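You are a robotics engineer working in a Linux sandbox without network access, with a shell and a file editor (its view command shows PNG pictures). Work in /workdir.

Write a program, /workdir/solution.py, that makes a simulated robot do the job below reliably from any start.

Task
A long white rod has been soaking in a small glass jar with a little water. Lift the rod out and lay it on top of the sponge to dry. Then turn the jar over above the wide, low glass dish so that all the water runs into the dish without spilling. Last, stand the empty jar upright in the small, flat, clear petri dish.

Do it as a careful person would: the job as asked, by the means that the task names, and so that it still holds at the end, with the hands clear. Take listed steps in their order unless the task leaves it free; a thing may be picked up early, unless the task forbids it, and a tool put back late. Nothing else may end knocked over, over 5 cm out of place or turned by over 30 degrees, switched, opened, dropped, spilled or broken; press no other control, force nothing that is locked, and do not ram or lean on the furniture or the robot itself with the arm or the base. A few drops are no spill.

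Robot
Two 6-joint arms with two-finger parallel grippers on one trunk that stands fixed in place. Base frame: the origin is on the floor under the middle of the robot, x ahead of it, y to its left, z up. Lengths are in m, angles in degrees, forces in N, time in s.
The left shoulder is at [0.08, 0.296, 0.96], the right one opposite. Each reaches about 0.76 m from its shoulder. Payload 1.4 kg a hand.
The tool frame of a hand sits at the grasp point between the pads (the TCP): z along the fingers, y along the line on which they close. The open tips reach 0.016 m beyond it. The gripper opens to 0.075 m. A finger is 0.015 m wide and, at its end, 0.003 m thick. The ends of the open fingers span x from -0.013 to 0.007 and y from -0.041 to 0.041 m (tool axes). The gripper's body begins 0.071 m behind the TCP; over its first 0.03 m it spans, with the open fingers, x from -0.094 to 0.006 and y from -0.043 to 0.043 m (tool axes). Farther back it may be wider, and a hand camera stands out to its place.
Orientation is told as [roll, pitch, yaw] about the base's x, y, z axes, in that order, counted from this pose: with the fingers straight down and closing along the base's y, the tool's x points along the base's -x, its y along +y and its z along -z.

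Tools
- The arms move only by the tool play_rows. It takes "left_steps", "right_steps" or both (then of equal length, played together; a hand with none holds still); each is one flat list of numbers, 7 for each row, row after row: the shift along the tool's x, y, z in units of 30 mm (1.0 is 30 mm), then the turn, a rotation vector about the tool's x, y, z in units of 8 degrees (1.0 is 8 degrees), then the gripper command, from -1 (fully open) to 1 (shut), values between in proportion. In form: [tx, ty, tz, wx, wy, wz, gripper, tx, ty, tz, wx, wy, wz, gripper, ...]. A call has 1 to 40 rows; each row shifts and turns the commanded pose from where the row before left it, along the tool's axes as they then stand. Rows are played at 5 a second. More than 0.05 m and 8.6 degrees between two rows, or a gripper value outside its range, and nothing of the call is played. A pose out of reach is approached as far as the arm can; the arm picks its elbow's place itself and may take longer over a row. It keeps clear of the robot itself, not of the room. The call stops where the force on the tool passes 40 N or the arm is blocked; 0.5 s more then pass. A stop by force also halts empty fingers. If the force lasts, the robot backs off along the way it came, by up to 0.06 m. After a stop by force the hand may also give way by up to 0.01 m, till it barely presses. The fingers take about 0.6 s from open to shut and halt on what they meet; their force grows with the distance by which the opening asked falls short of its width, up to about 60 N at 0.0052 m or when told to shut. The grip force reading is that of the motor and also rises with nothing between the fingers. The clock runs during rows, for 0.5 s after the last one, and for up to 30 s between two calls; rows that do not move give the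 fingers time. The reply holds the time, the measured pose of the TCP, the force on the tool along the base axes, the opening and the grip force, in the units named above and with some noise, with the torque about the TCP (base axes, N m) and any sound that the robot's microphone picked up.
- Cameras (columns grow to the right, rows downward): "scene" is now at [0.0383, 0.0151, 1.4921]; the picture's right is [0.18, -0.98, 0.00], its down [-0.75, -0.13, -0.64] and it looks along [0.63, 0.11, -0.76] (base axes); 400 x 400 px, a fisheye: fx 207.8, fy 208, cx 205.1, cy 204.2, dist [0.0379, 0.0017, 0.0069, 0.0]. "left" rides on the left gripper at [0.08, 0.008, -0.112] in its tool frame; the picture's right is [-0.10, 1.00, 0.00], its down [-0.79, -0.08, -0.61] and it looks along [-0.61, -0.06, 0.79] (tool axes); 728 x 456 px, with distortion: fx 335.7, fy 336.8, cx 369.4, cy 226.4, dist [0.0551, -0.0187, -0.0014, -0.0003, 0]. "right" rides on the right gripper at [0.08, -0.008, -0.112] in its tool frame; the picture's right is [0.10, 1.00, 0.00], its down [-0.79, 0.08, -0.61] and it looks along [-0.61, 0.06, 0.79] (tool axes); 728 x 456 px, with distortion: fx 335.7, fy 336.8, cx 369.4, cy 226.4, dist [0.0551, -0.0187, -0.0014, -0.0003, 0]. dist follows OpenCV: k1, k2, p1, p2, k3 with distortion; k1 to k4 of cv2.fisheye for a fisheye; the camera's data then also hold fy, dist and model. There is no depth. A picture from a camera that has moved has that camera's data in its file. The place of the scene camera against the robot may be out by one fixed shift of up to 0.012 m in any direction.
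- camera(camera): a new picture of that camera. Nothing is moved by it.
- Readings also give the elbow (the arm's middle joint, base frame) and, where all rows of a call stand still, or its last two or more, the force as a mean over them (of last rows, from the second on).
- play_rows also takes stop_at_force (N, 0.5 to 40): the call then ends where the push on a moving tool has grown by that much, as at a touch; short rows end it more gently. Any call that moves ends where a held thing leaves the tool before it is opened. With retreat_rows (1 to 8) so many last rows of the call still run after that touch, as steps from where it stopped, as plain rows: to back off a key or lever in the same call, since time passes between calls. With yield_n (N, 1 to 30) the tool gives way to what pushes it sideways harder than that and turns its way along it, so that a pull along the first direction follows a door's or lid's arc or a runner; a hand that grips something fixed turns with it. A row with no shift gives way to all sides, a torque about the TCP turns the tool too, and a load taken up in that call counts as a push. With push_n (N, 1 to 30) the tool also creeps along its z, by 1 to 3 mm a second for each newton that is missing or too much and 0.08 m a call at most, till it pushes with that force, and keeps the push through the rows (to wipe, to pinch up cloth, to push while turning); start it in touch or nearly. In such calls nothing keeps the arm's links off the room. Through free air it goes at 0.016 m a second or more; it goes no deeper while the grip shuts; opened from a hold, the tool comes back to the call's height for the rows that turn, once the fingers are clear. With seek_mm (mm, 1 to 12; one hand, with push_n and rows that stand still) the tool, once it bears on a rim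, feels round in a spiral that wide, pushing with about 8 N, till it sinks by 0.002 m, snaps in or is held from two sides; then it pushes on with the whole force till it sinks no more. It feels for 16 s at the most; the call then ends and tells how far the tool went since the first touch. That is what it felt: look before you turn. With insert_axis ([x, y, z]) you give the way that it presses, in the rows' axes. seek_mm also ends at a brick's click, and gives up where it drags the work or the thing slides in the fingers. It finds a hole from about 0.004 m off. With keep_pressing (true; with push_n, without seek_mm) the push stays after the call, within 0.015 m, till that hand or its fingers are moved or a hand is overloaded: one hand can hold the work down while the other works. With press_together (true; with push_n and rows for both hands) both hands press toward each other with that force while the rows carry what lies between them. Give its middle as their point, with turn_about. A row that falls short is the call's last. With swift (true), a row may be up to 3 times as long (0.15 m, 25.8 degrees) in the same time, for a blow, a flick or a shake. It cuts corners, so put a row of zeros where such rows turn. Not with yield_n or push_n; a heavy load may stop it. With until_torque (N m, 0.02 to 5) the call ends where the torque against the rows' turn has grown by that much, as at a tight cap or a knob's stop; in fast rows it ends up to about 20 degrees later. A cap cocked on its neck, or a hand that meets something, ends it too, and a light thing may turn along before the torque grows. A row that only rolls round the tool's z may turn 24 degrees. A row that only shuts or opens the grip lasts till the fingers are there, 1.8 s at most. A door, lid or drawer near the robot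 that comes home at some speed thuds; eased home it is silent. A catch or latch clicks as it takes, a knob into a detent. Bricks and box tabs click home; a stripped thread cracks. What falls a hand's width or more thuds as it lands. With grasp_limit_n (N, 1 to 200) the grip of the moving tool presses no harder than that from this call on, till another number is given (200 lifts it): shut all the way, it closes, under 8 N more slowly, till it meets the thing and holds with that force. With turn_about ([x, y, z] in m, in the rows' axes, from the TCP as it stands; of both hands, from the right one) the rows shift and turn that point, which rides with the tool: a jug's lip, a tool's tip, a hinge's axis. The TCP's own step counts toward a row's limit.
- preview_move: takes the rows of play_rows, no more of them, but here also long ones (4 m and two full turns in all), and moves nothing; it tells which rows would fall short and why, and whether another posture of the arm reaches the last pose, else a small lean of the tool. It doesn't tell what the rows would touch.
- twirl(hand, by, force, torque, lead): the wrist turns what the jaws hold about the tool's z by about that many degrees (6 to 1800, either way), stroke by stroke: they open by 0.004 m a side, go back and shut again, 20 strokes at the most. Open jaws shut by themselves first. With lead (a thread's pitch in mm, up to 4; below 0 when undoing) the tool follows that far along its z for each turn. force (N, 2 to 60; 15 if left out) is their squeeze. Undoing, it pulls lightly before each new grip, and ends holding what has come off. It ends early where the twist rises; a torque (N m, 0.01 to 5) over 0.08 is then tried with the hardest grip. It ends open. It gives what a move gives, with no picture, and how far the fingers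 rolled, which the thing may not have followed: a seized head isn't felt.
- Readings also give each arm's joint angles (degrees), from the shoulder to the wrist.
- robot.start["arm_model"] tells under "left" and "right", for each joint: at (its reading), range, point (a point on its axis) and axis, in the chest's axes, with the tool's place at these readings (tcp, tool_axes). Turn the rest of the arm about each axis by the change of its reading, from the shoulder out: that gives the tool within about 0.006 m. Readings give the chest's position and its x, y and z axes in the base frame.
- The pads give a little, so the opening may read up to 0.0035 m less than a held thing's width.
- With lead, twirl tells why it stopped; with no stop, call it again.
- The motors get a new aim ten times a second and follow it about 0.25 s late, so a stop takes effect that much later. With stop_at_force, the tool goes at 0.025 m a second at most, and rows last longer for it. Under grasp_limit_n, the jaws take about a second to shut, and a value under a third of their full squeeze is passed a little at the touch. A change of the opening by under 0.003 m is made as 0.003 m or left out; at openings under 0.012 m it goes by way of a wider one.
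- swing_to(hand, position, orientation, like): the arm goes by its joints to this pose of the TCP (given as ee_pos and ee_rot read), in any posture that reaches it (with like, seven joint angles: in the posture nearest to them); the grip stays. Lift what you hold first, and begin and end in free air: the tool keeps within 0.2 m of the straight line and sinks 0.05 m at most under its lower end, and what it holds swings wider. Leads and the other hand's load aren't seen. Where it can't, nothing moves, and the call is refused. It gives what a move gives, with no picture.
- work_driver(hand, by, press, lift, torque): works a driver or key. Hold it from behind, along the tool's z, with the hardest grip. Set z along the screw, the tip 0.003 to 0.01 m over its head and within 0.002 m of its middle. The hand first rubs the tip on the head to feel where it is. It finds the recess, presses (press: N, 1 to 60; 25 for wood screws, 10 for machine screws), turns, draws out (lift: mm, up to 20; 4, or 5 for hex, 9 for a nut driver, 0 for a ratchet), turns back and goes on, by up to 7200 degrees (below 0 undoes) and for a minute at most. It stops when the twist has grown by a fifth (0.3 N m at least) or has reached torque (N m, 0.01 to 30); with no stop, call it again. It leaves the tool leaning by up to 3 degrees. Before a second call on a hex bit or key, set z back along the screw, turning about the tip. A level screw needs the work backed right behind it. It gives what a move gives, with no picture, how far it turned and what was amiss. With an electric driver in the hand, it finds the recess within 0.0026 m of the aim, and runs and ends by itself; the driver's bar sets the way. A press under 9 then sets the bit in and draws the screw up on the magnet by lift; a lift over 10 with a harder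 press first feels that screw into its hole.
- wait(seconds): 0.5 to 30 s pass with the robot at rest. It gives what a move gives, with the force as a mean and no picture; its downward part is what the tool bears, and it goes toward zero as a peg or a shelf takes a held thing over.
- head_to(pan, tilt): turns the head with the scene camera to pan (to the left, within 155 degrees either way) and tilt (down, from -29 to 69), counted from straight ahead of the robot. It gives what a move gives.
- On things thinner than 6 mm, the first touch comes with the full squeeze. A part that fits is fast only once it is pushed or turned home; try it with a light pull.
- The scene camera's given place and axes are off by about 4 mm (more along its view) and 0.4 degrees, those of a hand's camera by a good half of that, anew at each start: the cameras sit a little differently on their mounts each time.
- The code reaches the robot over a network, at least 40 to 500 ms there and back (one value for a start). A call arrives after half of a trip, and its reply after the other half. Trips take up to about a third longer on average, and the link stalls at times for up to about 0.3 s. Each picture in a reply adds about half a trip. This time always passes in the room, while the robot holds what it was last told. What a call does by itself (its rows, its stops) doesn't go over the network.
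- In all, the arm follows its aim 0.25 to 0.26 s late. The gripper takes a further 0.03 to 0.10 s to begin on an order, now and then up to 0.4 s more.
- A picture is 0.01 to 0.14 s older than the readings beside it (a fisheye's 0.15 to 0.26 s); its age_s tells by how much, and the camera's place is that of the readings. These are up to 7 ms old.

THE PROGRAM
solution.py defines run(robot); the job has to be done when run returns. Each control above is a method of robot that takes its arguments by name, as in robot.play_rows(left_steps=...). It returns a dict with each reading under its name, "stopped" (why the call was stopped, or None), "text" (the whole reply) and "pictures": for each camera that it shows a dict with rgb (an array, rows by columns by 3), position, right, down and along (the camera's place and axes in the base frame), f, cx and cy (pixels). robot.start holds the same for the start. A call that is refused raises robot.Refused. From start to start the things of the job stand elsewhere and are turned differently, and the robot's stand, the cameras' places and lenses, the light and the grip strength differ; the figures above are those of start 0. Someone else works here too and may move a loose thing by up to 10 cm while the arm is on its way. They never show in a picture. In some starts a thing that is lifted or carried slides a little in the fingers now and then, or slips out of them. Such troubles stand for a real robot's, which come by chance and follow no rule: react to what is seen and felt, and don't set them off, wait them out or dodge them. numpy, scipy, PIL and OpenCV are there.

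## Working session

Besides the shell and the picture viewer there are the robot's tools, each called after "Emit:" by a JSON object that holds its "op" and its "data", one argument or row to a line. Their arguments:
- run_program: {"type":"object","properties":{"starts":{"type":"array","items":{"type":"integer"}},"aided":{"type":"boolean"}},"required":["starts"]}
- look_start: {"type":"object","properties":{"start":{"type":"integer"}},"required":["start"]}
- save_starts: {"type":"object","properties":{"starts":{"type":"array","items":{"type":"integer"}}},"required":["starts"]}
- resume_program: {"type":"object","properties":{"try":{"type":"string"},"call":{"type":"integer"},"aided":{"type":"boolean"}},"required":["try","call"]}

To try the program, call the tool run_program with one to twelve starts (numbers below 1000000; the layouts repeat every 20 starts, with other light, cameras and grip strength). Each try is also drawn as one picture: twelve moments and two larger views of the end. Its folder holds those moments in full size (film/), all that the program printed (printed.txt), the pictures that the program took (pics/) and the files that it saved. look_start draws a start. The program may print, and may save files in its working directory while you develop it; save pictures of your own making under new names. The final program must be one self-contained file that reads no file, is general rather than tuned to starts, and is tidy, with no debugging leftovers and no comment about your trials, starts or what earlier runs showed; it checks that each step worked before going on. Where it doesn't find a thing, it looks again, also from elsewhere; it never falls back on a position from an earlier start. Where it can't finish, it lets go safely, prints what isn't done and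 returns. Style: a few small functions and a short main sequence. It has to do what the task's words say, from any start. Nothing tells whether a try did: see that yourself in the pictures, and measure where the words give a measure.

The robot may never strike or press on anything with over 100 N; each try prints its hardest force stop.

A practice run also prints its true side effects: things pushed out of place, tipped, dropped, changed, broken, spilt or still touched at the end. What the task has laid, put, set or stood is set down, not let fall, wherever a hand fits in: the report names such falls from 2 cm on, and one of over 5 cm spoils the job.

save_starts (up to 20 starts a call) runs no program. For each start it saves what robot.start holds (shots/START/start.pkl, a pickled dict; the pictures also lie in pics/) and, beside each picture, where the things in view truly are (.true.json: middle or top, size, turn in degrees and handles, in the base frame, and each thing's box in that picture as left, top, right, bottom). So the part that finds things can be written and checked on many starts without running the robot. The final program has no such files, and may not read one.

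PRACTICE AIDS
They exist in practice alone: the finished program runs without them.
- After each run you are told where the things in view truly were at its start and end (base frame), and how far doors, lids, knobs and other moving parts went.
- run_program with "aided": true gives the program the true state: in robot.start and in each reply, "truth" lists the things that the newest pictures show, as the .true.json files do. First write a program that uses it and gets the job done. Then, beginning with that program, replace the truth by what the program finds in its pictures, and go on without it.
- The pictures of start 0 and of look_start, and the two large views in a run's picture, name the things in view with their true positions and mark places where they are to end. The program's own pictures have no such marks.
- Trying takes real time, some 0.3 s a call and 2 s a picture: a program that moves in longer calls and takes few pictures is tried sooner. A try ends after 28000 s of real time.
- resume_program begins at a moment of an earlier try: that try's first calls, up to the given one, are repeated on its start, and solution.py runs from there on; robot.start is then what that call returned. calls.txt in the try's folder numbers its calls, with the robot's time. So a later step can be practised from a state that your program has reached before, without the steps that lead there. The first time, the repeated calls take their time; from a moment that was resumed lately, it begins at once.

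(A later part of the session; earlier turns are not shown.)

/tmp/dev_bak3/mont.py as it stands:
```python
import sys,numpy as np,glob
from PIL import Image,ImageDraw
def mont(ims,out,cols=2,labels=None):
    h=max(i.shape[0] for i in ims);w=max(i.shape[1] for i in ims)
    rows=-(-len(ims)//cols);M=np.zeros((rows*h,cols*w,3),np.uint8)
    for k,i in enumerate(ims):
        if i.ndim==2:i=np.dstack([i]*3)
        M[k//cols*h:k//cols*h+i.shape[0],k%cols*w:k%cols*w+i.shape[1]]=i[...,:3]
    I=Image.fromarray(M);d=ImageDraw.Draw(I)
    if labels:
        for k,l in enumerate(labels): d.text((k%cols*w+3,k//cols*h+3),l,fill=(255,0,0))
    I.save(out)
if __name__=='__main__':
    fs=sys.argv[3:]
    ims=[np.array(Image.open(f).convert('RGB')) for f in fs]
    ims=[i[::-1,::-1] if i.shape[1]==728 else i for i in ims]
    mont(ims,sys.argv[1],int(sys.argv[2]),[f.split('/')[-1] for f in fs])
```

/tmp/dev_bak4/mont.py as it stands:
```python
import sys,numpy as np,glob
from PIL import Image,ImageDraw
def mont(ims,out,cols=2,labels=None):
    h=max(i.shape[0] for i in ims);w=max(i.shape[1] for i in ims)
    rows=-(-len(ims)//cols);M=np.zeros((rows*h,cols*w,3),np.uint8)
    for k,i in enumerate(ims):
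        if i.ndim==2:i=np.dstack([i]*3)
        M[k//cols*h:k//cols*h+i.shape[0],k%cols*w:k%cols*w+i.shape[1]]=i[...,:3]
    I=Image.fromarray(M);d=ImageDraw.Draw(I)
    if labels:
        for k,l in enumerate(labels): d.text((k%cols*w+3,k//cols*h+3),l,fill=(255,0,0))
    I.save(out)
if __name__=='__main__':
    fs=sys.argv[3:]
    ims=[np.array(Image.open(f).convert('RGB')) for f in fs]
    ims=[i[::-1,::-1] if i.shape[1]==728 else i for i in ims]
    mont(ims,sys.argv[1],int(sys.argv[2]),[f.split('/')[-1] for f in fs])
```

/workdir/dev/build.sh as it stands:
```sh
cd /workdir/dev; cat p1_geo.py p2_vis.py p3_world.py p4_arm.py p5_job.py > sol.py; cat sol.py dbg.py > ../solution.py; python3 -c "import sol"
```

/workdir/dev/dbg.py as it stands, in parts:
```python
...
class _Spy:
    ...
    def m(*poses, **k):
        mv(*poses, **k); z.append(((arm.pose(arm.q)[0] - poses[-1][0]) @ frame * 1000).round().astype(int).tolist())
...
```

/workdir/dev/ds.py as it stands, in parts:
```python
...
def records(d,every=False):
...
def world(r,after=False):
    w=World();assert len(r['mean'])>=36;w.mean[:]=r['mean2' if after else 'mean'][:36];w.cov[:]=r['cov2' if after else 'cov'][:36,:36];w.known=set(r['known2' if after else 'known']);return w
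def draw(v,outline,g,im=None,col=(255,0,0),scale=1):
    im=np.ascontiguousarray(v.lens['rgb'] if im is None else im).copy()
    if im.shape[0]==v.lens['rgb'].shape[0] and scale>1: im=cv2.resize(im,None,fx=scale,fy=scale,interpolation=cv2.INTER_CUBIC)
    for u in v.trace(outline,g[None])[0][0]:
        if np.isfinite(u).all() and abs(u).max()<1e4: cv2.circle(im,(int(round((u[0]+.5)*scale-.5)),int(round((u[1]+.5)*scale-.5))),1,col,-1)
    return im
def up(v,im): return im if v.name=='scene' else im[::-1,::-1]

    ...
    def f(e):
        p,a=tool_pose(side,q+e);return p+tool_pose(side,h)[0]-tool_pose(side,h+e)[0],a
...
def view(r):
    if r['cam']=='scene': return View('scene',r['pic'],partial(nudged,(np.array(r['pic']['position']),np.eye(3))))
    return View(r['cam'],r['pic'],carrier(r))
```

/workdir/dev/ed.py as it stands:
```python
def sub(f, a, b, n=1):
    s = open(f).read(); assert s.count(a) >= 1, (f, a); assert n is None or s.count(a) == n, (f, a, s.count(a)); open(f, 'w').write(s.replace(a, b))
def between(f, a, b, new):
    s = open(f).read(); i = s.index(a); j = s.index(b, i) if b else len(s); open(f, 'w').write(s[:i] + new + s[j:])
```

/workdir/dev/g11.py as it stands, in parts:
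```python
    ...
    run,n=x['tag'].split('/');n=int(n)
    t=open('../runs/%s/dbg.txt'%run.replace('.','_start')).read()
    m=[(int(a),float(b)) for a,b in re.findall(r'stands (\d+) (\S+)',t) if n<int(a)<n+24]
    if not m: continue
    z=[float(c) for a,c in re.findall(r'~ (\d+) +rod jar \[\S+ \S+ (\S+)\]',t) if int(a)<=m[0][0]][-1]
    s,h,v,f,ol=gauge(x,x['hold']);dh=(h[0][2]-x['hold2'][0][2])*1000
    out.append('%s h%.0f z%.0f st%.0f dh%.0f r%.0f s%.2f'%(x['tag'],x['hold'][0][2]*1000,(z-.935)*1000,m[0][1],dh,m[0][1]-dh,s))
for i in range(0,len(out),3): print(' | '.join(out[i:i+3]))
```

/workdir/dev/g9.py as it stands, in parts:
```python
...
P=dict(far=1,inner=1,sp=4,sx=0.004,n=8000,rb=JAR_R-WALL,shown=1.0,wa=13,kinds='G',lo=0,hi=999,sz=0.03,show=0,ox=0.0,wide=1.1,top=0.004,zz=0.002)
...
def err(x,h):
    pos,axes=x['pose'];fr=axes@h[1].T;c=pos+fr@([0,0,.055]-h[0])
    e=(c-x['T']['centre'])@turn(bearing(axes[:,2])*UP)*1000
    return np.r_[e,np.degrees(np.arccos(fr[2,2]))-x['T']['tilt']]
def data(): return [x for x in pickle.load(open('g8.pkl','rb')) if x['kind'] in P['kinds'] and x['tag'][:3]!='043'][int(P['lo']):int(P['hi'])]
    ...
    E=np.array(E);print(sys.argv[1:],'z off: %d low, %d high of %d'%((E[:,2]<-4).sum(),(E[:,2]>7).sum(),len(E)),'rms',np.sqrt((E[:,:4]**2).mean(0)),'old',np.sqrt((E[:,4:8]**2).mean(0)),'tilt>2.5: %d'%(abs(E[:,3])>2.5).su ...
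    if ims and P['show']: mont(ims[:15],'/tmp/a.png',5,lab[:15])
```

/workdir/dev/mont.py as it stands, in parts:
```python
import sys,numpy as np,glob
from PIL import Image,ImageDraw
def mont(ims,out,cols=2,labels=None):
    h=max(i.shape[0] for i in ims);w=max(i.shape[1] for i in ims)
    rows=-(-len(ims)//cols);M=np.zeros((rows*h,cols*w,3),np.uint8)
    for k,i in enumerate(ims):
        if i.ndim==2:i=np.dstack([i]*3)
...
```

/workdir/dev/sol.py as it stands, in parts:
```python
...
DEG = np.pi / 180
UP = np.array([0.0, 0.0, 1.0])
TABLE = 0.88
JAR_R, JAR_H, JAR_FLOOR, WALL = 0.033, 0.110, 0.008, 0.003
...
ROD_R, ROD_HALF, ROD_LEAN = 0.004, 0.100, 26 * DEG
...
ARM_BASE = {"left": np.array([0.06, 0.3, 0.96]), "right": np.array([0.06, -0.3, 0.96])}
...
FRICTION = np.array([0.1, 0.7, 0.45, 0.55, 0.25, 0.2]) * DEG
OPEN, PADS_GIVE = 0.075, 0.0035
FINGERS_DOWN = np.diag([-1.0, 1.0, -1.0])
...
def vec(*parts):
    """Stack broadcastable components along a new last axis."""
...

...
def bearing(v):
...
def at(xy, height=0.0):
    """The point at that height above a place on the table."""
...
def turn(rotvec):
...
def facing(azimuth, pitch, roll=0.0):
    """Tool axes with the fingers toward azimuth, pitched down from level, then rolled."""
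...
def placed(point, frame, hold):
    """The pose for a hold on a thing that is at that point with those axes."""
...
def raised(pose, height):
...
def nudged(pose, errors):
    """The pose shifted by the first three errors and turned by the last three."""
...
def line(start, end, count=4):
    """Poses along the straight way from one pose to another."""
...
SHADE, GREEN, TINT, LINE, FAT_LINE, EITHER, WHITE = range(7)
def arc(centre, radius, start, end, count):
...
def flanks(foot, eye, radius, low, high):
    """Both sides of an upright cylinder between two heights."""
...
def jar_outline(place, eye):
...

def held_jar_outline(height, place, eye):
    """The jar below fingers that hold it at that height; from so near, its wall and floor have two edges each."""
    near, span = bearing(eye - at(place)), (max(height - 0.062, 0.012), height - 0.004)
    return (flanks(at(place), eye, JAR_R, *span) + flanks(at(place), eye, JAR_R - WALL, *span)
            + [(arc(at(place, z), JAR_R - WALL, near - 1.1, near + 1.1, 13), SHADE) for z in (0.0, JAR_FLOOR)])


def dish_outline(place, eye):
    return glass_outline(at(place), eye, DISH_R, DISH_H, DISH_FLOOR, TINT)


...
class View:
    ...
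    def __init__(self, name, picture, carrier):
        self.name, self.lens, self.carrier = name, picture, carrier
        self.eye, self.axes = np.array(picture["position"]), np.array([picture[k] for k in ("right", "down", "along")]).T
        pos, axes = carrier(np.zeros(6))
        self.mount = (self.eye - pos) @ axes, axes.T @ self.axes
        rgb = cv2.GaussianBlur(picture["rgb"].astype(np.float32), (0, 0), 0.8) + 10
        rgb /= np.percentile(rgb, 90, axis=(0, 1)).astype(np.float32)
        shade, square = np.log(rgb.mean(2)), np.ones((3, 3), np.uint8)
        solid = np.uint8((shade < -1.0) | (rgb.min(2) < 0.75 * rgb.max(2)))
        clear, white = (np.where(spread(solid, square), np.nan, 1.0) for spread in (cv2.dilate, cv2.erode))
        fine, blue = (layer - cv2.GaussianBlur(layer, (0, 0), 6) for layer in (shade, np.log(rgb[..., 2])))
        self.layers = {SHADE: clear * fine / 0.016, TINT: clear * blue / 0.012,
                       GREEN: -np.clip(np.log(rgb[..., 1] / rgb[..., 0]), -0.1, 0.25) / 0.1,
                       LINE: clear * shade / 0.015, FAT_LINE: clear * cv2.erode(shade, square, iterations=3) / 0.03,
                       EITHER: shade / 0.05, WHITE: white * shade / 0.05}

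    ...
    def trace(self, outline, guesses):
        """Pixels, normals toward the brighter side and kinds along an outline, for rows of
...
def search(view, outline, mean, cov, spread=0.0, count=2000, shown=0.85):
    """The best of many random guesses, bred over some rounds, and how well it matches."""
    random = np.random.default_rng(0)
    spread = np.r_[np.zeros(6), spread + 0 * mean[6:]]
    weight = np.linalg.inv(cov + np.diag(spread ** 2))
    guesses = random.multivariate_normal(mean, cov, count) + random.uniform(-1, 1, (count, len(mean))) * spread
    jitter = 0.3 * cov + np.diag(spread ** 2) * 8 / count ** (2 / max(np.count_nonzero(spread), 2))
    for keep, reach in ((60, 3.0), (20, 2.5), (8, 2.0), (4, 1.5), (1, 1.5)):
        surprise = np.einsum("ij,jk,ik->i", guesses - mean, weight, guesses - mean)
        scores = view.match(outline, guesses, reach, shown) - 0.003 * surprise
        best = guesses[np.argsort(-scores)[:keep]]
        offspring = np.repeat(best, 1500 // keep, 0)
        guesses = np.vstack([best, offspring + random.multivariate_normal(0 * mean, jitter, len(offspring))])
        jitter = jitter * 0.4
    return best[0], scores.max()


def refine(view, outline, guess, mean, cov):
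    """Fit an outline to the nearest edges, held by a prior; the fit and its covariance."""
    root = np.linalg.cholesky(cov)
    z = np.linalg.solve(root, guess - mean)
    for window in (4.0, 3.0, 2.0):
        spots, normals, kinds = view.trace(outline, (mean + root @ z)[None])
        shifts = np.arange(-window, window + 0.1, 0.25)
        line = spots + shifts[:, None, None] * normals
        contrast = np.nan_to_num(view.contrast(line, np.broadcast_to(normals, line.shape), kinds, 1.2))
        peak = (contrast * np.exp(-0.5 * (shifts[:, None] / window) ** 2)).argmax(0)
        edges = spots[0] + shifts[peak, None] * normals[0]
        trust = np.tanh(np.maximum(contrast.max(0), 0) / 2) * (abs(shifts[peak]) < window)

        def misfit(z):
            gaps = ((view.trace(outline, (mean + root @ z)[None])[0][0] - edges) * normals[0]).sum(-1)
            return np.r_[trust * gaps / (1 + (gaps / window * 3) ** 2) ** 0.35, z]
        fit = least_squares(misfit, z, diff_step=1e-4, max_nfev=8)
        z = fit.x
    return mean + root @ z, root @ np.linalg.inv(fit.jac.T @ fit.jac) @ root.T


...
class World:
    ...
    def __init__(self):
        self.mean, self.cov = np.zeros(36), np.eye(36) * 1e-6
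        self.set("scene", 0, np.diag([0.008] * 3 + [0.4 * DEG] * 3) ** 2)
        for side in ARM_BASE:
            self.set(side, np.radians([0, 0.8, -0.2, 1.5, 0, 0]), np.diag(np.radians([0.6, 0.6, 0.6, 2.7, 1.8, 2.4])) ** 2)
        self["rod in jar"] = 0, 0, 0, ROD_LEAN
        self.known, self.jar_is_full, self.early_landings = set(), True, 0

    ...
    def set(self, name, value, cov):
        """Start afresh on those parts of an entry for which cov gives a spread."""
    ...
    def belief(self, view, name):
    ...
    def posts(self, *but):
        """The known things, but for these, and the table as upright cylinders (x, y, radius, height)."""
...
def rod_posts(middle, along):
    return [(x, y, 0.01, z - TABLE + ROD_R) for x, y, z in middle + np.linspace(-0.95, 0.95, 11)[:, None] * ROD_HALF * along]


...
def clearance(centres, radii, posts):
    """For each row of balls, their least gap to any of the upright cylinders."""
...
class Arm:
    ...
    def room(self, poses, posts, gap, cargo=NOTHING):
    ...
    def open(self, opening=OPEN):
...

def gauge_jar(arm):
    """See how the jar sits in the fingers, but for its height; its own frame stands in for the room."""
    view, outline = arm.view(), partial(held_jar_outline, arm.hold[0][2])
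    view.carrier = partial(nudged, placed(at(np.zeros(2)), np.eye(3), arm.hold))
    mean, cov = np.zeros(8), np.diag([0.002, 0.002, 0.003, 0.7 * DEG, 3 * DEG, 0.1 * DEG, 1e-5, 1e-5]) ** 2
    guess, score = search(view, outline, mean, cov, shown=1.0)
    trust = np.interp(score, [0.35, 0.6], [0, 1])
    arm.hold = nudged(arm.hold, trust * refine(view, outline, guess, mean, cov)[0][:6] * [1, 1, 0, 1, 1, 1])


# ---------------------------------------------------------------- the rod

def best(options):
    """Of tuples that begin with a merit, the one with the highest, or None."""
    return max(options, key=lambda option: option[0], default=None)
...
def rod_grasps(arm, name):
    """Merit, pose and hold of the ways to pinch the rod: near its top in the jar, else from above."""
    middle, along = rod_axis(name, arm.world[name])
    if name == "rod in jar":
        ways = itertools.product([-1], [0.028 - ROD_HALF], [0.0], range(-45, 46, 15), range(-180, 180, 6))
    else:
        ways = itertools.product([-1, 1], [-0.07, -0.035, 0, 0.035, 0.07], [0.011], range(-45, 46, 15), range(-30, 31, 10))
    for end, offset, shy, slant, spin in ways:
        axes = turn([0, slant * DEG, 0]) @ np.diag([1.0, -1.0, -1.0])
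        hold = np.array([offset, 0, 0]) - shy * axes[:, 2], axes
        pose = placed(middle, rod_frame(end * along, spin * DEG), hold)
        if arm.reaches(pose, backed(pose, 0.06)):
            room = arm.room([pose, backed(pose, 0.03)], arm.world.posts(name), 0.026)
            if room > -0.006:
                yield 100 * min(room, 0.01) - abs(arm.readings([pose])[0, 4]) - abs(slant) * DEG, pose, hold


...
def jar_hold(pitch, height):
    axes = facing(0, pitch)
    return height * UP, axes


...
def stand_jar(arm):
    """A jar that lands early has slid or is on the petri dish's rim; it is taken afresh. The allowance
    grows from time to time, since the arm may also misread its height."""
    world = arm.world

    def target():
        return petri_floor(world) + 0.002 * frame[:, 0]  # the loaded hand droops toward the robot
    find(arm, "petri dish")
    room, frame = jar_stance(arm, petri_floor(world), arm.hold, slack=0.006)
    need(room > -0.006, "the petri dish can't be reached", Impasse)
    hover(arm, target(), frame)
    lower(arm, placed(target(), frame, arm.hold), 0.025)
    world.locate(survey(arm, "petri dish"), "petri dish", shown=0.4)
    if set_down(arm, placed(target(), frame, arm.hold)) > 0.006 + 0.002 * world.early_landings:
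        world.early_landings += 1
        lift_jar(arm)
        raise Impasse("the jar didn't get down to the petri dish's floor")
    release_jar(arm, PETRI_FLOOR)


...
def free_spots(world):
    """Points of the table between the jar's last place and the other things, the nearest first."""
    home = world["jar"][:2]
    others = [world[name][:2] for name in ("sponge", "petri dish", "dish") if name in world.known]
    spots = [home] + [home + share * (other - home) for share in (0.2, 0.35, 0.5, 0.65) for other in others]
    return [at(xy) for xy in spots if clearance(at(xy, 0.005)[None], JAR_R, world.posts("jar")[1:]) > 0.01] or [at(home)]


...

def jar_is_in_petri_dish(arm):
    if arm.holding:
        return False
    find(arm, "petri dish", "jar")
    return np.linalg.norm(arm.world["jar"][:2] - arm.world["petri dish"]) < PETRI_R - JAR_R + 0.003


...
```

```bash
cd /workdir/dev; cat > g12.py <<'E'
import sys
from ds import *
from mont import mont
np.set_printoptions(precision=1,suppress=True,linewidth=170)
def leaning(place,eye):
    foot,lean=at(place,place[:,2])[:,None],turn(vec(place[:,3],place[:,4],0.0))
    return [(foot+(p-foot)@lean.transpose(0,2,1),k) for p,k in jar_outline(place,eye)]
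ims=[];lab=[];out=[]
for d in sys.argv[1:]:
    R=[r for r in records(d) if r['cam']!='scene' and 'jar_is_in_petri_dish' in r['stack'] and r['T']['jar']['centre'][2]>.937]
    for r in R[-1:]:
        w=world(r,True);v=view(r);_,m,c=w.belief(v,'jar')
        c=np.pad(c,(0,2));m=np.r_[m,0,0];c+=np.diag(np.r_[np.zeros(6),.004,.004,.002,7*DEG,7*DEG])**2
        s0=search(v,jar_outline,m[:9],c[:9,:9])[1]
        g,s=search(v,leaning,m,c,count=10000);f=refine(v,leaning,g,m,c)[0]
        out.append('%s %.2f %.2f %.0f/%d'%(d[8:].replace('_start','.'),s0,s,np.degrees(np.hypot(*f[9:])),r['T']['jar']['tilt']))
        if np.degrees(np.hypot(*f[9:]))>4 or r['T']['jar']['tilt']>2:
            uv=v.trace(leaning,f[None])[0][0].mean(0);im=up(v,draw(v,leaning,f,scale=2));u,vv=2*(728-int(uv[0])),2*(456-int(uv[1]))
            ims.append(np.pad(im,((200,200),(200,200),(0,0)))[vv:vv+400,u+50:u+350]);lab.append(out[-1])
for i in range(0,len(out),6): print(' | '.join(out[i:i+6]))
mont(ims[-10:],'/tmp/a.png',5,lab[-10:])
E
python3 g12.py ../runs/04[01]* ../runs/05[1-5]*
```

```text
040.11 0.52 0.58 2/0 | 040.12 0.50 0.54 7/0 | 040.14 0.57 0.57 1/0 | 040.18 0.65 0.65 1/0 | 040.22 0.71 0.70 0/0 | 041.11 0.49 0.55 3/0
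041.17 0.37 0.38 2/0 | 041.2 0.69 0.69 0/0 | 041.22 0.67 0.67 0/0 | 041.26 0.64 0.64 1/0 | 051.11 0.50 0.50 3/0 | 051.13 0.67 0.68 1/0
051.14 0.58 0.58 0/0 | 051.16 0.49 0.55 3/0 | 051.2 0.69 0.69 1/0 | 051.26 0.63 0.63 0/0 | 051.3 0.57 0.60 0/0 | 051.7 0.61 0.60 0/0
052.0 0.73 0.72 0/0 | 052.5 0.48 0.51 3/0 | 053.1 0.64 0.63 0/0 | 053.11 0.47 0.55 6/0 | 053.12 0.54 0.57 9/0 | 054.4 0.68 0.71 1/0
055.100 0.63 0.64 0/0 | 055.102 0.67 0.67 1/0 | 055.103 0.60 0.58 0/0 | 055.106 0.67 0.71 8/13 | 055.107 0.69 0.70 0/0 | 055.108 0.56 0.58 1/0
055.109 0.64 0.64 0/0 | 055.110 0.49 0.53 14/0 | 055.115 0.67 0.66 0/0 | 055.117 0.56 0.56 0/0 | 055.118 0.70 0.70 0/0 | 055.119 0.65 0.65 1/0
```

View /tmp/a.png

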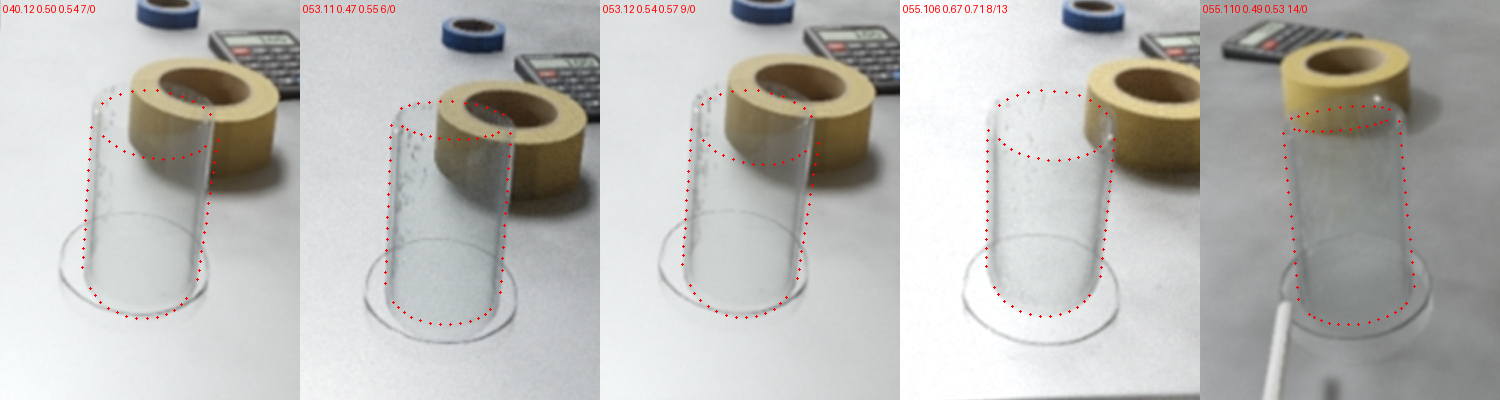

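```bash
cd /workdir/dev; rm -rf /tmp/dev_bak5; mkdir /tmp/dev_bak5; cp p[1-5]*.py dbg.py /tmp/dev_bak5/; cat ed.py build.sh; python3 - <<'E'
from ed import *
between('p2_vis.py','def held_jar_outline','def dish_outline','''def held_jar_outline(height, slide, eye):
    """The jar below fingers that held it at that height before it slid down.
    From so near, its wall and its floor have two edges each."""
    foot, grip = at(np.zeros(2), -abs(slide[:, 0])), height + abs(slide)
    near, span = bearing(eye - foot), (np.maximum(grip - 0.062, 0.012), grip - 0.004)
    arcs = [(0, -1.1, 1.1), (JAR_FLOOR, -1.1, 1.1), (JAR_FLOOR, 2.0, 2 * np.pi - 2.0)]
    return (flanks(foot, eye, JAR_R, *span) + flanks(foot, eye, JAR_R - WALL, *span)
            + [(arc(foot + z * UP, JAR_R - WALL, near + start, near + end, 18), SHADE) for z, start, end in arcs])


''')
between('p5_job.py','def gauge_jar','# ---------------------------------------------------------------- the rod','''def gauge_jar(arm):
    """See how the jar sits in the fingers; its own frame stands in for the room.
    It may have crept up a little, but that only shows in a low hold."""
    view, hold = arm.view(), raised(arm.hold, -np.interp(arm.hold[0][2], [0.06, 0.08], [0.006, 0]))
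    view.carrier = partial(nudged, placed(at(np.zeros(2)), np.eye(3), hold))
    outline, mean = partial(held_jar_outline, hold[0][2]), np.zeros(7)
    cov = np.diag([0.005, 0.002, 0.002, 0.7 * DEG, 4 * DEG, 0.1 * DEG, 0.45 * (JAR_H - hold[0][2])]) ** 2
    guess, score = search(view, outline, mean, cov, count=20000, shown=1.0)
    if score > 0.3:
        fit = refine(view, outline, guess, mean, cov)[0]
        arm.hold = raised(nudged(hold, fit[:6]), abs(fit[6]))


''')
sub('p5_job.py','0.006 + 0.002 * world.early_landings','0.006 + 0.001 * world.early_landings')
E
sh build.sh; grep -n "def held_jar_outline" -A12 sol.py | head -20
cat > g13.py <<'E'
import re
from g9 import *
class A: pass
out=[];R=[]
for x in data():
    run,n=x['tag'].split('/');n=int(n)
    t=open('../runs/%s/dbg.txt'%run.replace('.','_start')).read()
    m=[(int(a),float(b)) for a,b in re.findall(r'stands (\d+) (\S+)',t) if n<int(a)<n+24]
    if not m: continue
    z=[float(c) for a,c in re.findall(r'~ (\d+) +rod jar \[\S+ \S+ (\S+)\]',t) if int(a)<=m[0][0]][-1]
    a=A();a.hold=x['hold'];a.view=lambda:view(x);gauge_jar(a);h=a.hold
    dh=(h[0][2]-x['hold2'][0][2])*1000;e=err(x,h);o=err(x,x['hold2']);R.append(m[0][1]-dh)
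    if abs(R[-1])>4.5 or abs(e[0]-o[0])>3 or abs(e[3])>2: print('%s h%.0f z%.0f st%.0f dh%.0f r%.0f'%(x['tag'],x['hold'][0][2]*1000,(z-.935)*1000,m[0][1],dh,R[-1]),e,o)
print(len(R))
E
time python3 g13.py
```

```text
def sub(f, a, b, n=1):
    s = open(f).read(); assert s.count(a) >= 1, (f, a); assert n is None or s.count(a) == n, (f, a, s.count(a)); open(f, 'w').write(s.replace(a, b))
def between(f, a, b, new):
    s = open(f).read(); i = s.index(a); j = s.index(b, i) if b else len(s); open(f, 'w').write(s[:i] + new + s[j:])
cd /workdir/dev; cat p1_geo.py p2_vis.py p3_world.py p4_arm.py p5_job.py > sol.py; cat sol.py dbg.py > ../solution.py; python3 -c "import sol"
190:def held_jar_outline(height, slide, eye):
191-    """The jar below fingers that held it at that height before it slid down.
192-    From so near, its wall and its floor have two edges each."""
193-    foot, grip = at(np.zeros(2), -abs(slide[:, 0])), height + abs(slide)
194-    near, span = bearing(eye - foot), (np.maximum(grip - 0.062, 0.012), grip - 0.004)
195-    arcs = [(0, -1.1, 1.1), (JAR_FLOOR, -1.1, 1.1), (JAR_FLOOR, 2.0, 2 * np.pi - 2.0)]
196-    return (flanks(foot, eye, JAR_R, *span) + flanks(foot, eye, JAR_R - WALL, *span)
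197-            + [(arc(foot + z * UP, JAR_R - WALL, near + start, near + end, 18), SHADE) for z, start, end in arcs])
198-
199-
200-def dish_outline(place, eye):
201-    return glass_outline(at(place), eye, DISH_R, DISH_H, DISH_FLOOR, TINT)
202-
040.11/132 h63 z6 st19 dh2 r16 [ 0.8 -3.4 10.  -0.3] [ 0.3 -3.3 12.3 -0.3]
040.11/185 h63 z6 st15 dh4 r11 [ 1.1 -6.8  1.5 -0.6] [ 1.  -6.5  5.5 -0.9]
040.11/245 h63 z4 st-2 dh2 r-3 [ 6.5 -2.  -0.1 -0.8] [ 0.3 -3.7  1.6 -0.5]
040.12/78 h68 z4 st3 dh10 r-8 [ 3.5 -2.8 -6.5  2.4] [ 1.7 -0.8  3.9 -0.6]
040.14/99 h63 z0 st25 dh20 r5 [ 8.4 -2.9  5.1 -0.2] [ 8.  -2.8 25.4 -0.5]
040.22/76 h63 z2 st20 dh15 r5 [ 3.   0.4  1.  -0.9] [ 2.2  0.4 15.7 -0.6]
041.11/91 h63 z4 st13 dh3 r10 [ 0.3 -5.  11.1  0.3] [ 0.5 -4.8 13.7 -0.5]
041.17/84 h63 z5 st-0 dh0 r-1 [0.3 3.8 4.8 2.6] [ 0.5  3.3  5.2 -0.1]
041.22/75 h63 z0 st12 dh6 r6 [ 4.  -0.9  2.4 -0.7] [ 3.3 -0.9  8.1 -0.2]
041.3/78 h63 z59 st63 dh-5 r68 [ 9.2 -0.8  4.9  1.4] [ 9.  -0.7  0.3  1.4]
051.11/135 h45 z5 st12 dh8 r4 [ 2.1 -5.4  5.3 -3.6] [-0.6 -5.3 13.5 -0.4]
051.3/79 h45 z0 st1 dh-0 r1 [ 5.8 -1.   4.5  4.1] [ 7.3 -0.9  4.3  1.6]
052.5/111 h65 z6 st30 dh10 r19 [ 1.  -2.  18.8 -2. ] [ 1.5 -2.3 29.2 -5.7]
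052.5/164 h45 z6 st14 dh3 r11 [ 8.9 -0.7  3.1 -0.6] [ 0.3 -1.7  6.7 -1.6]
052.5/237 h45 z5 st-0 dh3 r-3 [ 8.8  0.7  3.2 -0.8] [ 3.8 -0.2  6.3  0.2]
053.11/132 h45 z0 st12 dh7 r6 [ 0.1 -4.9  3.1  0.3] [-0.1 -5.   9.7 -0. ]
053.12/106 h65 z6 st1 dh8 r-6 [ 5.6 -2.4 -6.2  0.9] [ 3.8 -1.3  1.3 -0.3]
054.4/165 h45 z15 st10 dh2 r8 [ 9.5  0.1 -0.4 -0.6] [ 9.   0.1  1.9 -0.5]
054.4/186 h45 z1 st-4 dh3 r-6 [ 1.6  0.5 -6.4  0. ] [ 1.2  0.5 -3.8 -0.5]
055.103/81 h45 z1 st-0 dh-1 r0 [ 2.7 -2.7  4.   2.8] [ 3.9 -3.1  3.2  0.3]
055.106/88 h45 z4 st33 dh7 r26 [ 2.6 -1.1 23.4 -3.3] [ 0.5 -0.7 30.2 -1.8]
055.106/234 h45 z14 st7 dh-2 r9 [ 1.4 -0.9  0.5  0.3] [-9.1  0.5 -1.2  0.1]
055.110/83 h70 z4 st0 dh1 r-1 [3.1 4.5 1.7 2.2] [3.2 4.2 2.6 1.2]
055.115/155 h45 z4 st-5 dh-6 r1 [3.8 1.1 2.1 0. ] [-6.8  1.4 -3.7 -0.7]
055.117/92 h75 z5 st-2 dh3 r-5 [ 7.7 -2.1 -4.7  0.2] [10.5 -1.4 -2.  -0.6]
055.118/78 h45 z6 st45 dh46 r-1 [ 1.9 -1.9  2.8  0.9] [ 9.3 -1.  49.5 -3.4]
055.118/95 h45 z1 st44 dh46 r-2 [ 1.5 -3.4 -2.3 -1.1] [ 7.6 -1.8 44.1 -3.8]
055.118/217 h45 z0 st55 dh33 r22 [ 1.2 -3.2 23.3 -0.4] [ 0.1 -3.1 56.6 -1. ]
88
real	1m49.872s
user	1m54.293s
sys	0m3.590s
```

```bash
cd /workdir/dev; cat > g14.py <<'E'
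import re,sys
from ds import *
import g9
from g9 import err
mode=int(g9.P['far'])
class A: pass
_s=sol.search
def s1(view,outline,mean,cov,count,shown): return _s(view,outline,mean,cov,count=80000,shown=shown)
def s2(view,outline,mean,cov,count,shown):
    c=cov.copy();top=np.sqrt(c[6,6])/.45;c[6,6]=.004**2
    return max((_s(view,outline,np.r_[mean[:6],z],c,count=4000,shown=shown) for z in np.arange(0.004,top,0.008)),key=lambda r:r[1]-.003*r[0][6]**2/cov[6,6])
sol.search={1:s1,2:s2}[mode]
R=[]
for x in g9.data():
    run,n=x['tag'].split('/');n=int(n)
    t=open('../runs/%s/dbg.txt'%run.replace('.','_start')).read()
    m=[(int(a),float(b)) for a,b in re.findall(r'stands (\d+) (\S+)',t) if n<int(a)<n+24]
    if not m: continue
    a=A();a.hold=x['hold'];a.view=lambda:view(x);sol.gauge_jar(a);h=a.hold
    dh=(h[0][2]-x['hold2'][0][2])*1000;e=err(x,h);o=err(x,x['hold2']);R.append(m[0][1]-dh)
    if abs(R[-1])>5.5 or abs(e[0]-o[0])>3 or abs(e[3])>2.4: print('%s r%.0f dx%.0f t%.0f'%(x['tag'],R[-1],e[0]-o[0],e[3]),end=' | ')
print(len(R))
E
export OMP_NUM_THREADS=1 OPENBLAS_NUM_THREADS=1
time (python3 g14.py far=1 > /tmp/o1 & python3 g14.py far=2 > /tmp/o2; wait); cat /tmp/o1 /tmp/o2
```

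```text
040.11/132 r13 dx0 t2 | 040.11/185 r10 dx-0 t1 | 040.12/78 r-8 dx2 t2 | 041.11/91 r10 dx-0 t0 | 041.17/84 r-1 dx-0 t3 | 041.22/75 r6 dx1 t-1 | 041.3/78 r68 dx0 t2 | 051.11/135 r1 dx3 t-2 | 051.3/79 r2 dx-1 t4 | 052.5/111 r21 dx-0 t4 | 052.5/164 r11 dx8 t-1 | 052.5/237 r-4 dx5 t-1 | 053.11/111 r8 dx0 t1 | 053.11/132 r6 dx0 t0 | 053.12/106 r-7 dx2 t1 | 054.4/165 r8 dx1 t-1 | 054.4/186 r-6 dx0 t0 | 055.103/81 r0 dx-1 t3 | 055.106/88 r12 dx1 t0 | 055.106/234 r9 dx10 t0 | 055.108/80 r-4 dx5 t-0 | 055.115/155 r1 dx11 t0 | 055.118/78 r-1 dx-7 t1 | 055.118/95 r-2 dx-6 t-1 | 88
040.11/132 r13 dx0 t1 | 040.11/185 r11 dx0 t-1 | 041.11/91 r10 dx-0 t1 | 041.17/84 r-1 dx-0 t3 | 041.22/75 r6 dx1 t-1 | 041.26/69 r6 dx-0 t1 | 041.26/169 r12 dx-0 t2 | 041.3/78 r68 dx0 t2 | 051.11/135 r4 dx2 t-4 | 051.3/79 r1 dx-1 t4 | 052.5/111 r35 dx-3 t1 | 052.5/164 r11 dx9 t-1 | 052.5/237 r-3 dx5 t-1 | 053.11/132 r6 dx0 t0 | 053.12/106 r-7 dx3 t1 | 054.4/165 r8 dx1 t-1 | 054.4/186 r-6 dx0 t0 | 055.103/81 r0 dx-1 t3 | 055.106/88 r25 dx2 t-3 | 055.106/234 r9 dx10 t0 | 055.115/155 r1 dx11 t0 | 055.118/78 r-1 dx-7 t1 | 055.118/95 r-2 dx-6 t-1 | 88
real	5m1.730s
user	9m11.691s
sys	0m15.455s
```

```bash
cd /workdir/dev; python3 - <<'E'
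from ed import *
sub('p2_vis.py','''        self.name, self.lens, self.carrier = name, picture, carrier
        self.eye, self.axes = np.array(picture["position"]), np.array([picture[k] for k in ("right", "down", "along")]).T
''','''        self.name, self.lens, self.carrier, self.eye = name, picture, carrier, np.array(picture["position"])
        self.axes = np.array([picture["right"], picture["down"], picture["along"]]).T
''')
sub('p3_world.py','''        for side in ARM_BASE:
            self.set(side, np.radians([0, 0.8, -0.2, 1.5, 0, 0]), np.diag(np.radians([0.6, 0.6, 0.6, 2.7, 1.8, 2.4])) ** 2)
''','''        for side in ARM_BASE:
            self.set(side, JOINT_ERROR, np.diag(JOINT_DOUBT) ** 2)
''')
sub('p1_geo.py','''OPEN, PADS_GIVE''','''JOINT_ERROR = np.array([0, 0.8, -0.2, 1.5, 0, 0]) * DEG  # true less read angle, until pictures tell better
JOINT_DOUBT = np.array([0.6, 0.6, 0.6, 2.7, 1.8, 2.4]) * DEG
OPEN, PADS_GIVE''')
sub('p3_world.py','''    return [(x, y, 0.01, z - TABLE + ROD_R) for x, y, z in middle + np.linspace(-0.95, 0.95, 11)[:, None] * ROD_HALF * along]''','''    points = middle + np.outer(np.linspace(-0.95, 0.95, 11), ROD_HALF * along)
    return [(x, y, 0.01, z - TABLE + ROD_R) for x, y, z in points]''')
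sub('p5_job.py','''        ways = itertools.product([-1], [0.028 - ROD_HALF], [0.0], range(-45, 46, 15), range(-180, 180, 6))
    else:
        ways = itertools.product([-1, 1], [-0.07, -0.035, 0, 0.035, 0.07], [0.011], range(-45, 46, 15), range(-30, 31, 10))
    for end, offset, shy, slant, spin in ways:''','''        ends, offsets, shy, spins = [-1], [0.028 - ROD_HALF], 0.0, range(-180, 180, 6)
    else:
        ends, offsets, shy, spins = [-1, 1], [-0.07, -0.035, 0, 0.035, 0.07], 0.011, range(-30, 31, 10)
    for end, offset, slant, spin in itertools.product(ends, offsets, range(-45, 46, 15), spins):''')
sub('p5_job.py','''    return [at(xy) for xy in spots if clearance(at(xy, 0.005)[None], JAR_R, world.posts("jar")[1:]) > 0.01] or [at(home)]''','''    posts = world.posts("jar")[1:]
    return [at(xy) for xy in spots if clearance(at(xy, 0.005)[None], JAR_R, posts) > 0.01] or [at(home)]''')
sub('p5_job.py','''    axes = facing(0, pitch)
    return height * UP, axes''','''    return height * UP, facing(0, pitch)''')
sub('p2_vis.py','''        line = spots + shifts[:, None, None] * normals
        contrast = np.nan_to_num(view.contrast(line, np.broadcast_to(normals, line.shape), kinds, 1.2))''','''        band = spots + shifts[:, None, None] * normals
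        contrast = np.nan_to_num(view.contrast(band, np.broadcast_to(normals, band.shape), kinds, 1.2))''')
sub('p2_vis.py','''        best = guesses[np.argsort(-scores)[:keep]]
        offspring = np.repeat(best, 1500 // keep, 0)
        guesses = np.vstack([best, offspring + random.multivariate_normal(0 * mean, jitter, len(offspring))])
        jitter = jitter * 0.4
    return best[0], scores.max()''','''        kept = guesses[np.argsort(-scores)[:keep]]
        offspring = np.repeat(kept, 1500 // keep, 0)
        guesses = np.vstack([kept, offspring + random.multivariate_normal(0 * mean, jitter, len(offspring))])
        jitter = jitter * 0.4
    return kept[0], scores.max()''')
E
sh build.sh; awk 'length>120{print FILENAME": "FNR}' sol.py; python3 -m pyflakes sol.py 2>&1 | head; python3 - <<'E'
import ast,re,collections
s=open('sol.py').read();t=ast.parse(s)
c=collections.Counter(re.findall(r'\w+',s))
names=set()
for n in ast.walk(t):
    if isinstance(n,(ast.FunctionDef,ast.ClassDef)): names.add(n.name)
    if isinstance(n,ast.Name) and isinstance(n.ctx,ast.Store): names.add(n.id)
    if isinstance(n,ast.Attribute) and isinstance(n.ctx,ast.Store): names.add(n.attr)
print([n for n in names if c[n]<2])
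print(sorted(((n.end_lineno-n.lineno+1,n.name) for n in ast.walk(t) if isinstance(n,ast.FunctionDef)),reverse=True)[:10])
E
grep -n "^$" -A1 sol.py | awk -F'[:-]' '{print $1}' >/dev/null; cat -s sol.py | wc -l; wc -l sol.py; grep -n -B3 "^# ------" sol.py | grep -c "^[0-9]*-$"
```

```text
python3.13: No module named pyflakes
['__getitem__', 'run', '__setitem__']
[(24, 'pour'), (22, 'locate'), (19, 'take_jar'), (19, 'run'), (19, 'refine'), (18, 'stand_jar'), (18, 'rod_layings'), (16, 'play'), (16, 'lay_rod'), (16, 'joints')]
1146
1244 sol.py
18
```

```bash
cd /workdir/dev; cat > build.sh <<'E'
cd /workdir/dev; python3 - <<'P'
import re
s=''.join(open(f).read() for f in ('p1_geo.py','p2_vis.py','p3_world.py','p4_arm.py','p5_job.py'))
s=re.sub(r'\n{2,}(# -{20,})',r'\n\n\n\1',s);s=re.sub(r'\n{4,}','\n\n\n',s).rstrip('\n')+'\n'
open('sol.py','w').write(s)
P
cat sol.py dbg.py > ../solution.py; python3 -c "import sol"
E
sh build.sh; wc -l sol.py
```

```text
1244 sol.py
```

Emit:
{"op": "run_program", "data": {
  "starts": [106,115,118,119,122,123,125,131,137,146],
  "aided": true
}}

```text
start 106: the program ran to its end; ended at 293 s after 111 calls; force stops 0; side effects: none; picture: runs/056_start106/film.png
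truly, at the start (base frame, m): white stirring rod middle [0.651, -0.099, 0.98], turned -45.0 degrees; sponge middle [0.503, -0.075, 0.896]; rod jar middle [0.636, -0.085, 0.935], turned -45.0 degrees; crystallising dish middle [0.562, 0.109, 0.922], turned -45.0 degrees; petri dish middle [0.549, -0.258, 0.887], turned 30.0 degrees; lab wipes box middle [0.545, 0.398, 1.051], turned -56.0 degrees; masking tape roll middle [0.771, -0.326, 0.904], turned -45.0 degrees; grey spray bottle middle [0.607, 0.573, 1.035], turned -55.0 degrees
truly, at the end (base frame, m): white stirring rod middle [0.505, -0.074, 0.916], turned 50.0 degrees; sponge middle [0.503, -0.075, 0.896]; rod jar middle [0.554, -0.257, 0.939], turned -67.0 degrees; crystallising dish middle [0.562, 0.109, 0.922], turned -45.0 degrees; petri dish middle [0.552, -0.258, 0.887], turned 31.0 degrees; lab wipes box middle [0.545, 0.398, 1.051], turned -56.0 degrees; grey spray bottle middle [0.607, 0.573, 1.035], turned -55.0 degrees
truly, parts that move: grey spray bottle trigger turns from 0 (shut) to 20 (open) degrees: -0 at the start, -0 to -0 on the way, -0 at the end

start 115: the program ran to its end; ended at 292 s after 109 calls; force stops 0; side effects: none; picture: runs/056_start115/film.png
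truly, at the start (base frame, m): white stirring rod middle [0.616, 0.007, 0.98], turned -45.0 degrees; sponge middle [0.453, 0.075, 0.896]; rod jar middle [0.601, 0.021, 0.935], turned -45.0 degrees; crystallising dish middle [0.562, 0.2, 0.922], turned 132.0 degrees; petri dish middle [0.531, -0.111, 0.887], turned -46.0 degrees; lab wipes box middle [0.51, 0.504, 1.051], turned -56.0 degrees; masking tape roll middle [0.736, -0.22, 0.904], turned -45.0 degrees; yellow spray bottle middle [0.679, -0.607, 1.06], turned -10.0 degrees
truly, at the end (base frame, m): white stirring rod middle [0.451, 0.076, 0.916], turned -149.0 degrees; sponge middle [0.453, 0.075, 0.896]; rod jar middle [0.529, -0.111, 0.939], turned -50.0 degrees; crystallising dish middle [0.562, 0.2, 0.922], turned 132.0 degrees; petri dish middle [0.531, -0.111, 0.887], turned -46.0 degrees; lab wipes box middle [0.51, 0.504, 1.051], turned -56.0 degrees

start 118: the program ran to its end; ended at 272 s after 101 calls; force stops 0; side effects: none; picture: runs/056_start118/film.png
truly, at the start (base frame, m): white stirring rod middle [0.651, -0.029, 0.98], turned -45.0 degrees; sponge middle [0.514, 0.015, 0.896]; rod jar middle [0.636, -0.014, 0.935], turned -45.0 degrees; crystallising dish middle [0.595, 0.19, 0.922], turned 137.0 degrees; petri dish middle [0.561, -0.171, 0.887], turned 51.0 degrees; lab wipes box middle [0.545, 0.468, 1.051], turned -56.0 degrees; masking tape roll middle [0.771, -0.255, 0.904], turned -45.0 degrees
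truly, at the end (base frame, m): white stirring rod middle [0.513, 0.012, 0.916], turned 40.0 degrees; sponge middle [0.514, 0.014, 0.896]; rod jar middle [0.564, -0.171, 0.939], turned -57.0 degrees; crystallising dish middle [0.595, 0.19, 0.922], turned 137.0 degrees; petri dish middle [0.562, -0.171, 0.887], turned 51.0 degrees; lab wipes box middle [0.545, 0.468, 1.051], turned -56.0 degrees

start 119: the program ran to its end; ended at 479 s after 166 calls; force stops 0; side effects: none; picture: runs/056_start119/film.png
truly, at the start (base frame, m): white stirring rod middle [0.616, -0.064, 0.98], turned -45.0 degrees; sponge middle [0.453, -0.042, 0.896]; rod jar middle [0.601, -0.049, 0.935], turned -45.0 degrees; crystallising dish middle [0.552, 0.122, 0.922], turned 51.0 degrees; petri dish middle [0.534, -0.19, 0.887], turned -135.0 degrees; lab wipes box middle [0.51, 0.433, 1.051], turned -56.0 degrees; masking tape roll middle [0.736, -0.29, 0.904], turned -45.0 degrees
truly, at the end (base frame, m): white stirring rod middle [0.453, -0.043, 0.916], turned 50.0 degrees; sponge middle [0.453, -0.042, 0.896]; rod jar middle [0.539, -0.19, 0.939], turned -59.0 degrees; crystallising dish middle [0.552, 0.122, 0.922], turned 50.0 degrees; petri dish middle [0.538, -0.189, 0.887], turned -135.0 degrees; lab wipes box middle [0.51, 0.433, 1.051], turned -56.0 degrees
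trouble at 96 the jar didn't get down to the petri dish's floor

start 122: the program ran to its end; ended at 535 s after 200 calls; force stops 0; side effects: none; picture: runs/056_start122/film.png
truly, at the start (base frame, m): white stirring rod middle [0.651, -0.029, 0.98], turned -45.0 degrees; sponge middle [0.583, -0.146, 0.896]; rod jar middle [0.636, -0.014, 0.935], turned -45.0 degrees; crystallising dish middle [0.583, 0.156, 0.922], turned -42.0 degrees; petri dish middle [0.728, -0.108, 0.887], turned 132.0 degrees; lab wipes box middle [0.545, 0.468, 1.051], turned -56.0 degrees; masking tape roll middle [0.771, -0.255, 0.904], turned -45.0 degrees
truly, at the end (base frame, m): white stirring rod middle [0.587, -0.15, 0.916], turned 26.0 degrees; sponge middle [0.583, -0.146, 0.896]; rod jar middle [0.732, -0.114, 0.939], turned -60.0 degrees; crystallising dish middle [0.583, 0.156, 0.922], turned -42.0 degrees; petri dish middle [0.733, -0.11, 0.887], turned 132.0 degrees; lab wipes box middle [0.545, 0.468, 1.051], turned -56.0 degrees
trouble at 135 the jar didn't get down to the petri dish's floor

start 123: the program ran to its end; ended at 1179 s after 487 calls; force stops 0; side effects: rod jar tipped; picture: runs/056_start123/film.png
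truly, at the start (base frame, m): white stirring rod middle [0.686, 0.007, 0.98], turned -45.0 degrees; sponge middle [0.584, -0.048, 0.896]; rod jar middle [0.672, 0.021, 0.935], turned -45.0 degrees; crystallising dish middle [0.658, 0.223, 0.922], turned 50.0 degrees; petri dish middle [0.627, -0.176, 0.887], turned 38.0 degrees; lab wipes box middle [0.581, 0.504, 1.051], turned -56.0 degrees; masking tape roll middle [0.806, -0.22, 0.904], turned -45.0 degrees
truly, at the end (base frame, m): white stirring rod middle [0.584, -0.049, 0.916], turned 51.0 degrees; sponge middle [0.584, -0.048, 0.896]; rod jar middle [0.732, -0.042, 0.912], turned -132.0 degrees; crystallising dish middle [0.658, 0.223, 0.922], turned 50.0 degrees; petri dish middle [0.627, -0.176, 0.887], turned 38.0 degrees; lab wipes box middle [0.581, 0.504, 1.051], turned -56.0 degrees
trouble at 57 the jar can't be taken to its next place
trouble at 108 the jar can't be taken to its next place
trouble at 124 the jar has moved
trouble at 133 the jar can't be taken to its next place
trouble at 156 the left arm stopped: the jar slipped out
trouble at 182 the left arm stopped: the jar slipped out
trouble at 222 the jar wasn't found
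trouble at 261 the jar wasn't found
trouble at 291 the jar wasn't found
trouble at 330 the jar wasn't found
trouble at 369 the jar wasn't found
trouble at 408 the jar wasn't found
trouble at 447 the jar wasn't found
trouble at 486 the jar wasn't found
trouble at 486 the jar wasn't found
Not done: stand the jar in the petri dish; see that the rod still lies on the sponge (the jar wasn't found).

start 125: the program ran to its end; ended at 291 s after 102 calls; force stops 0; side effects: none; picture: runs/056_start125/film.png
truly, at the start (base frame, m): white stirring rod middle [0.651, -0.029, 0.98], turned -45.0 degrees; sponge middle [0.515, -0.084, 0.896]; rod jar middle [0.636, -0.014, 0.935], turned -45.0 degrees; crystallising dish middle [0.602, 0.195, 0.922], turned -37.0 degrees; petri dish middle [0.632, -0.16, 0.887], turned -132.0 degrees; lab wipes box middle [0.545, 0.468, 1.051], turned -56.0 degrees; masking tape roll middle [0.771, -0.255, 0.904], turned -45.0 degrees
truly, at the end (base frame, m): white stirring rod middle [0.514, -0.082, 0.916], turned -170.0 degrees; sponge middle [0.515, -0.084, 0.896]; rod jar middle [0.636, -0.161, 0.939], turned -58.0 degrees; crystallising dish middle [0.602, 0.195, 0.922], turned -37.0 degrees; petri dish middle [0.634, -0.16, 0.887], turned -132.0 degrees; lab wipes box middle [0.545, 0.468, 1.051], turned -56.0 degrees

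start 131: the program ran to its end; ended at 295 s after 109 calls; force stops 0; side effects: none; picture: runs/056_start131/film.png
truly, at the start (base frame, m): white stirring rod middle [0.651, -0.029, 0.98], turned -45.0 degrees; sponge middle [0.483, -0.002, 0.896]; rod jar middle [0.636, -0.014, 0.935], turned -45.0 degrees; crystallising dish middle [0.592, 0.175, 0.922], turned -39.0 degrees; petri dish middle [0.589, -0.235, 0.887], turned 117.0 degrees; lab wipes box middle [0.545, 0.468, 1.051], turned -56.0 degrees; masking tape roll middle [0.771, -0.255, 0.904], turned -45.0 degrees
truly, at the end (base frame, m): white stirring rod middle [0.488, -0.005, 0.916], turned 59.0 degrees; sponge middle [0.483, -0.002, 0.896]; rod jar middle [0.587, -0.237, 0.939], turned -69.0 degrees; crystallising dish middle [0.592, 0.175, 0.922], turned -39.0 degrees; petri dish middle [0.589, -0.235, 0.887], turned 117.0 degrees; lab wipes box middle [0.545, 0.468, 1.051], turned -56.0 degrees

start 137: the program ran to its end; ended at 295 s after 103 calls; force stops 0; side effects: none; picture: runs/056_start137/film.png
truly, at the start (base frame, m): white stirring rod middle [0.651, 0.042, 0.98], turned -45.0 degrees; sponge middle [0.535, -0.008, 0.896]; rod jar middle [0.636, 0.057, 0.935], turned -45.0 degrees; crystallising dish middle [0.562, 0.251, 0.922], turned -45.0 degrees; petri dish middle [0.574, -0.164, 0.887], turned 51.0 degrees; lab wipes box middle [0.545, 0.539, 1.051], turned -56.0 degrees; masking tape roll middle [0.771, -0.184, 0.904], turned -45.0 degrees; yellow spray bottle middle [0.715, -0.571, 1.06], turned -10.0 degrees
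truly, at the end (base frame, m): white stirring rod middle [0.536, -0.013, 0.916], turned 37.0 degrees; sponge middle [0.535, -0.008, 0.896]; rod jar middle [0.58, -0.16, 0.939], turned -60.0 degrees; crystallising dish middle [0.562, 0.251, 0.922], turned -45.0 degrees; petri dish middle [0.576, -0.163, 0.887], turned 51.0 degrees; lab wipes box middle [0.545, 0.539, 1.051], turned -56.0 degrees

start 146: the program ran to its end; ended at 295 s after 108 calls; force stops 0; side effects: none; picture: runs/056_start146/film.png
truly, at the start (base frame, m): white stirring rod middle [0.651, -0.099, 0.98], turned -45.0 degrees; sponge middle [0.503, -0.075, 0.896]; rod jar middle [0.636, -0.085, 0.935], turned -45.0 degrees; crystallising dish middle [0.562, 0.109, 0.922], turned -45.0 degrees; petri dish middle [0.549, -0.258, 0.887], turned 30.0 degrees; lab wipes box middle [0.545, 0.398, 1.051], turned -56.0 degrees; masking tape roll middle [0.771, -0.326, 0.904], turned -45.0 degrees; grey spray bottle middle [0.607, 0.573, 1.035], turned -55.0 degrees
truly, at the end (base frame, m): white stirring rod middle [0.51, -0.08, 0.916], turned 51.0 degrees; sponge middle [0.503, -0.075, 0.896]; rod jar middle [0.547, -0.257, 0.939], turned -71.0 degrees; crystallising dish middle [0.562, 0.109, 0.922], turned -45.0 degrees; petri dish middle [0.549, -0.258, 0.887], turned 30.0 degrees; lab wipes box middle [0.545, 0.398, 1.051], turned -56.0 degrees; grey spray bottle middle [0.607, 0.573, 1.035], turned -55.0 degrees
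truly, parts that move: grey spray bottle trigger turns from 0 (shut) to 20 (open) degrees: -0 at the start, -0 to -0 on the way, -0 at the end
```

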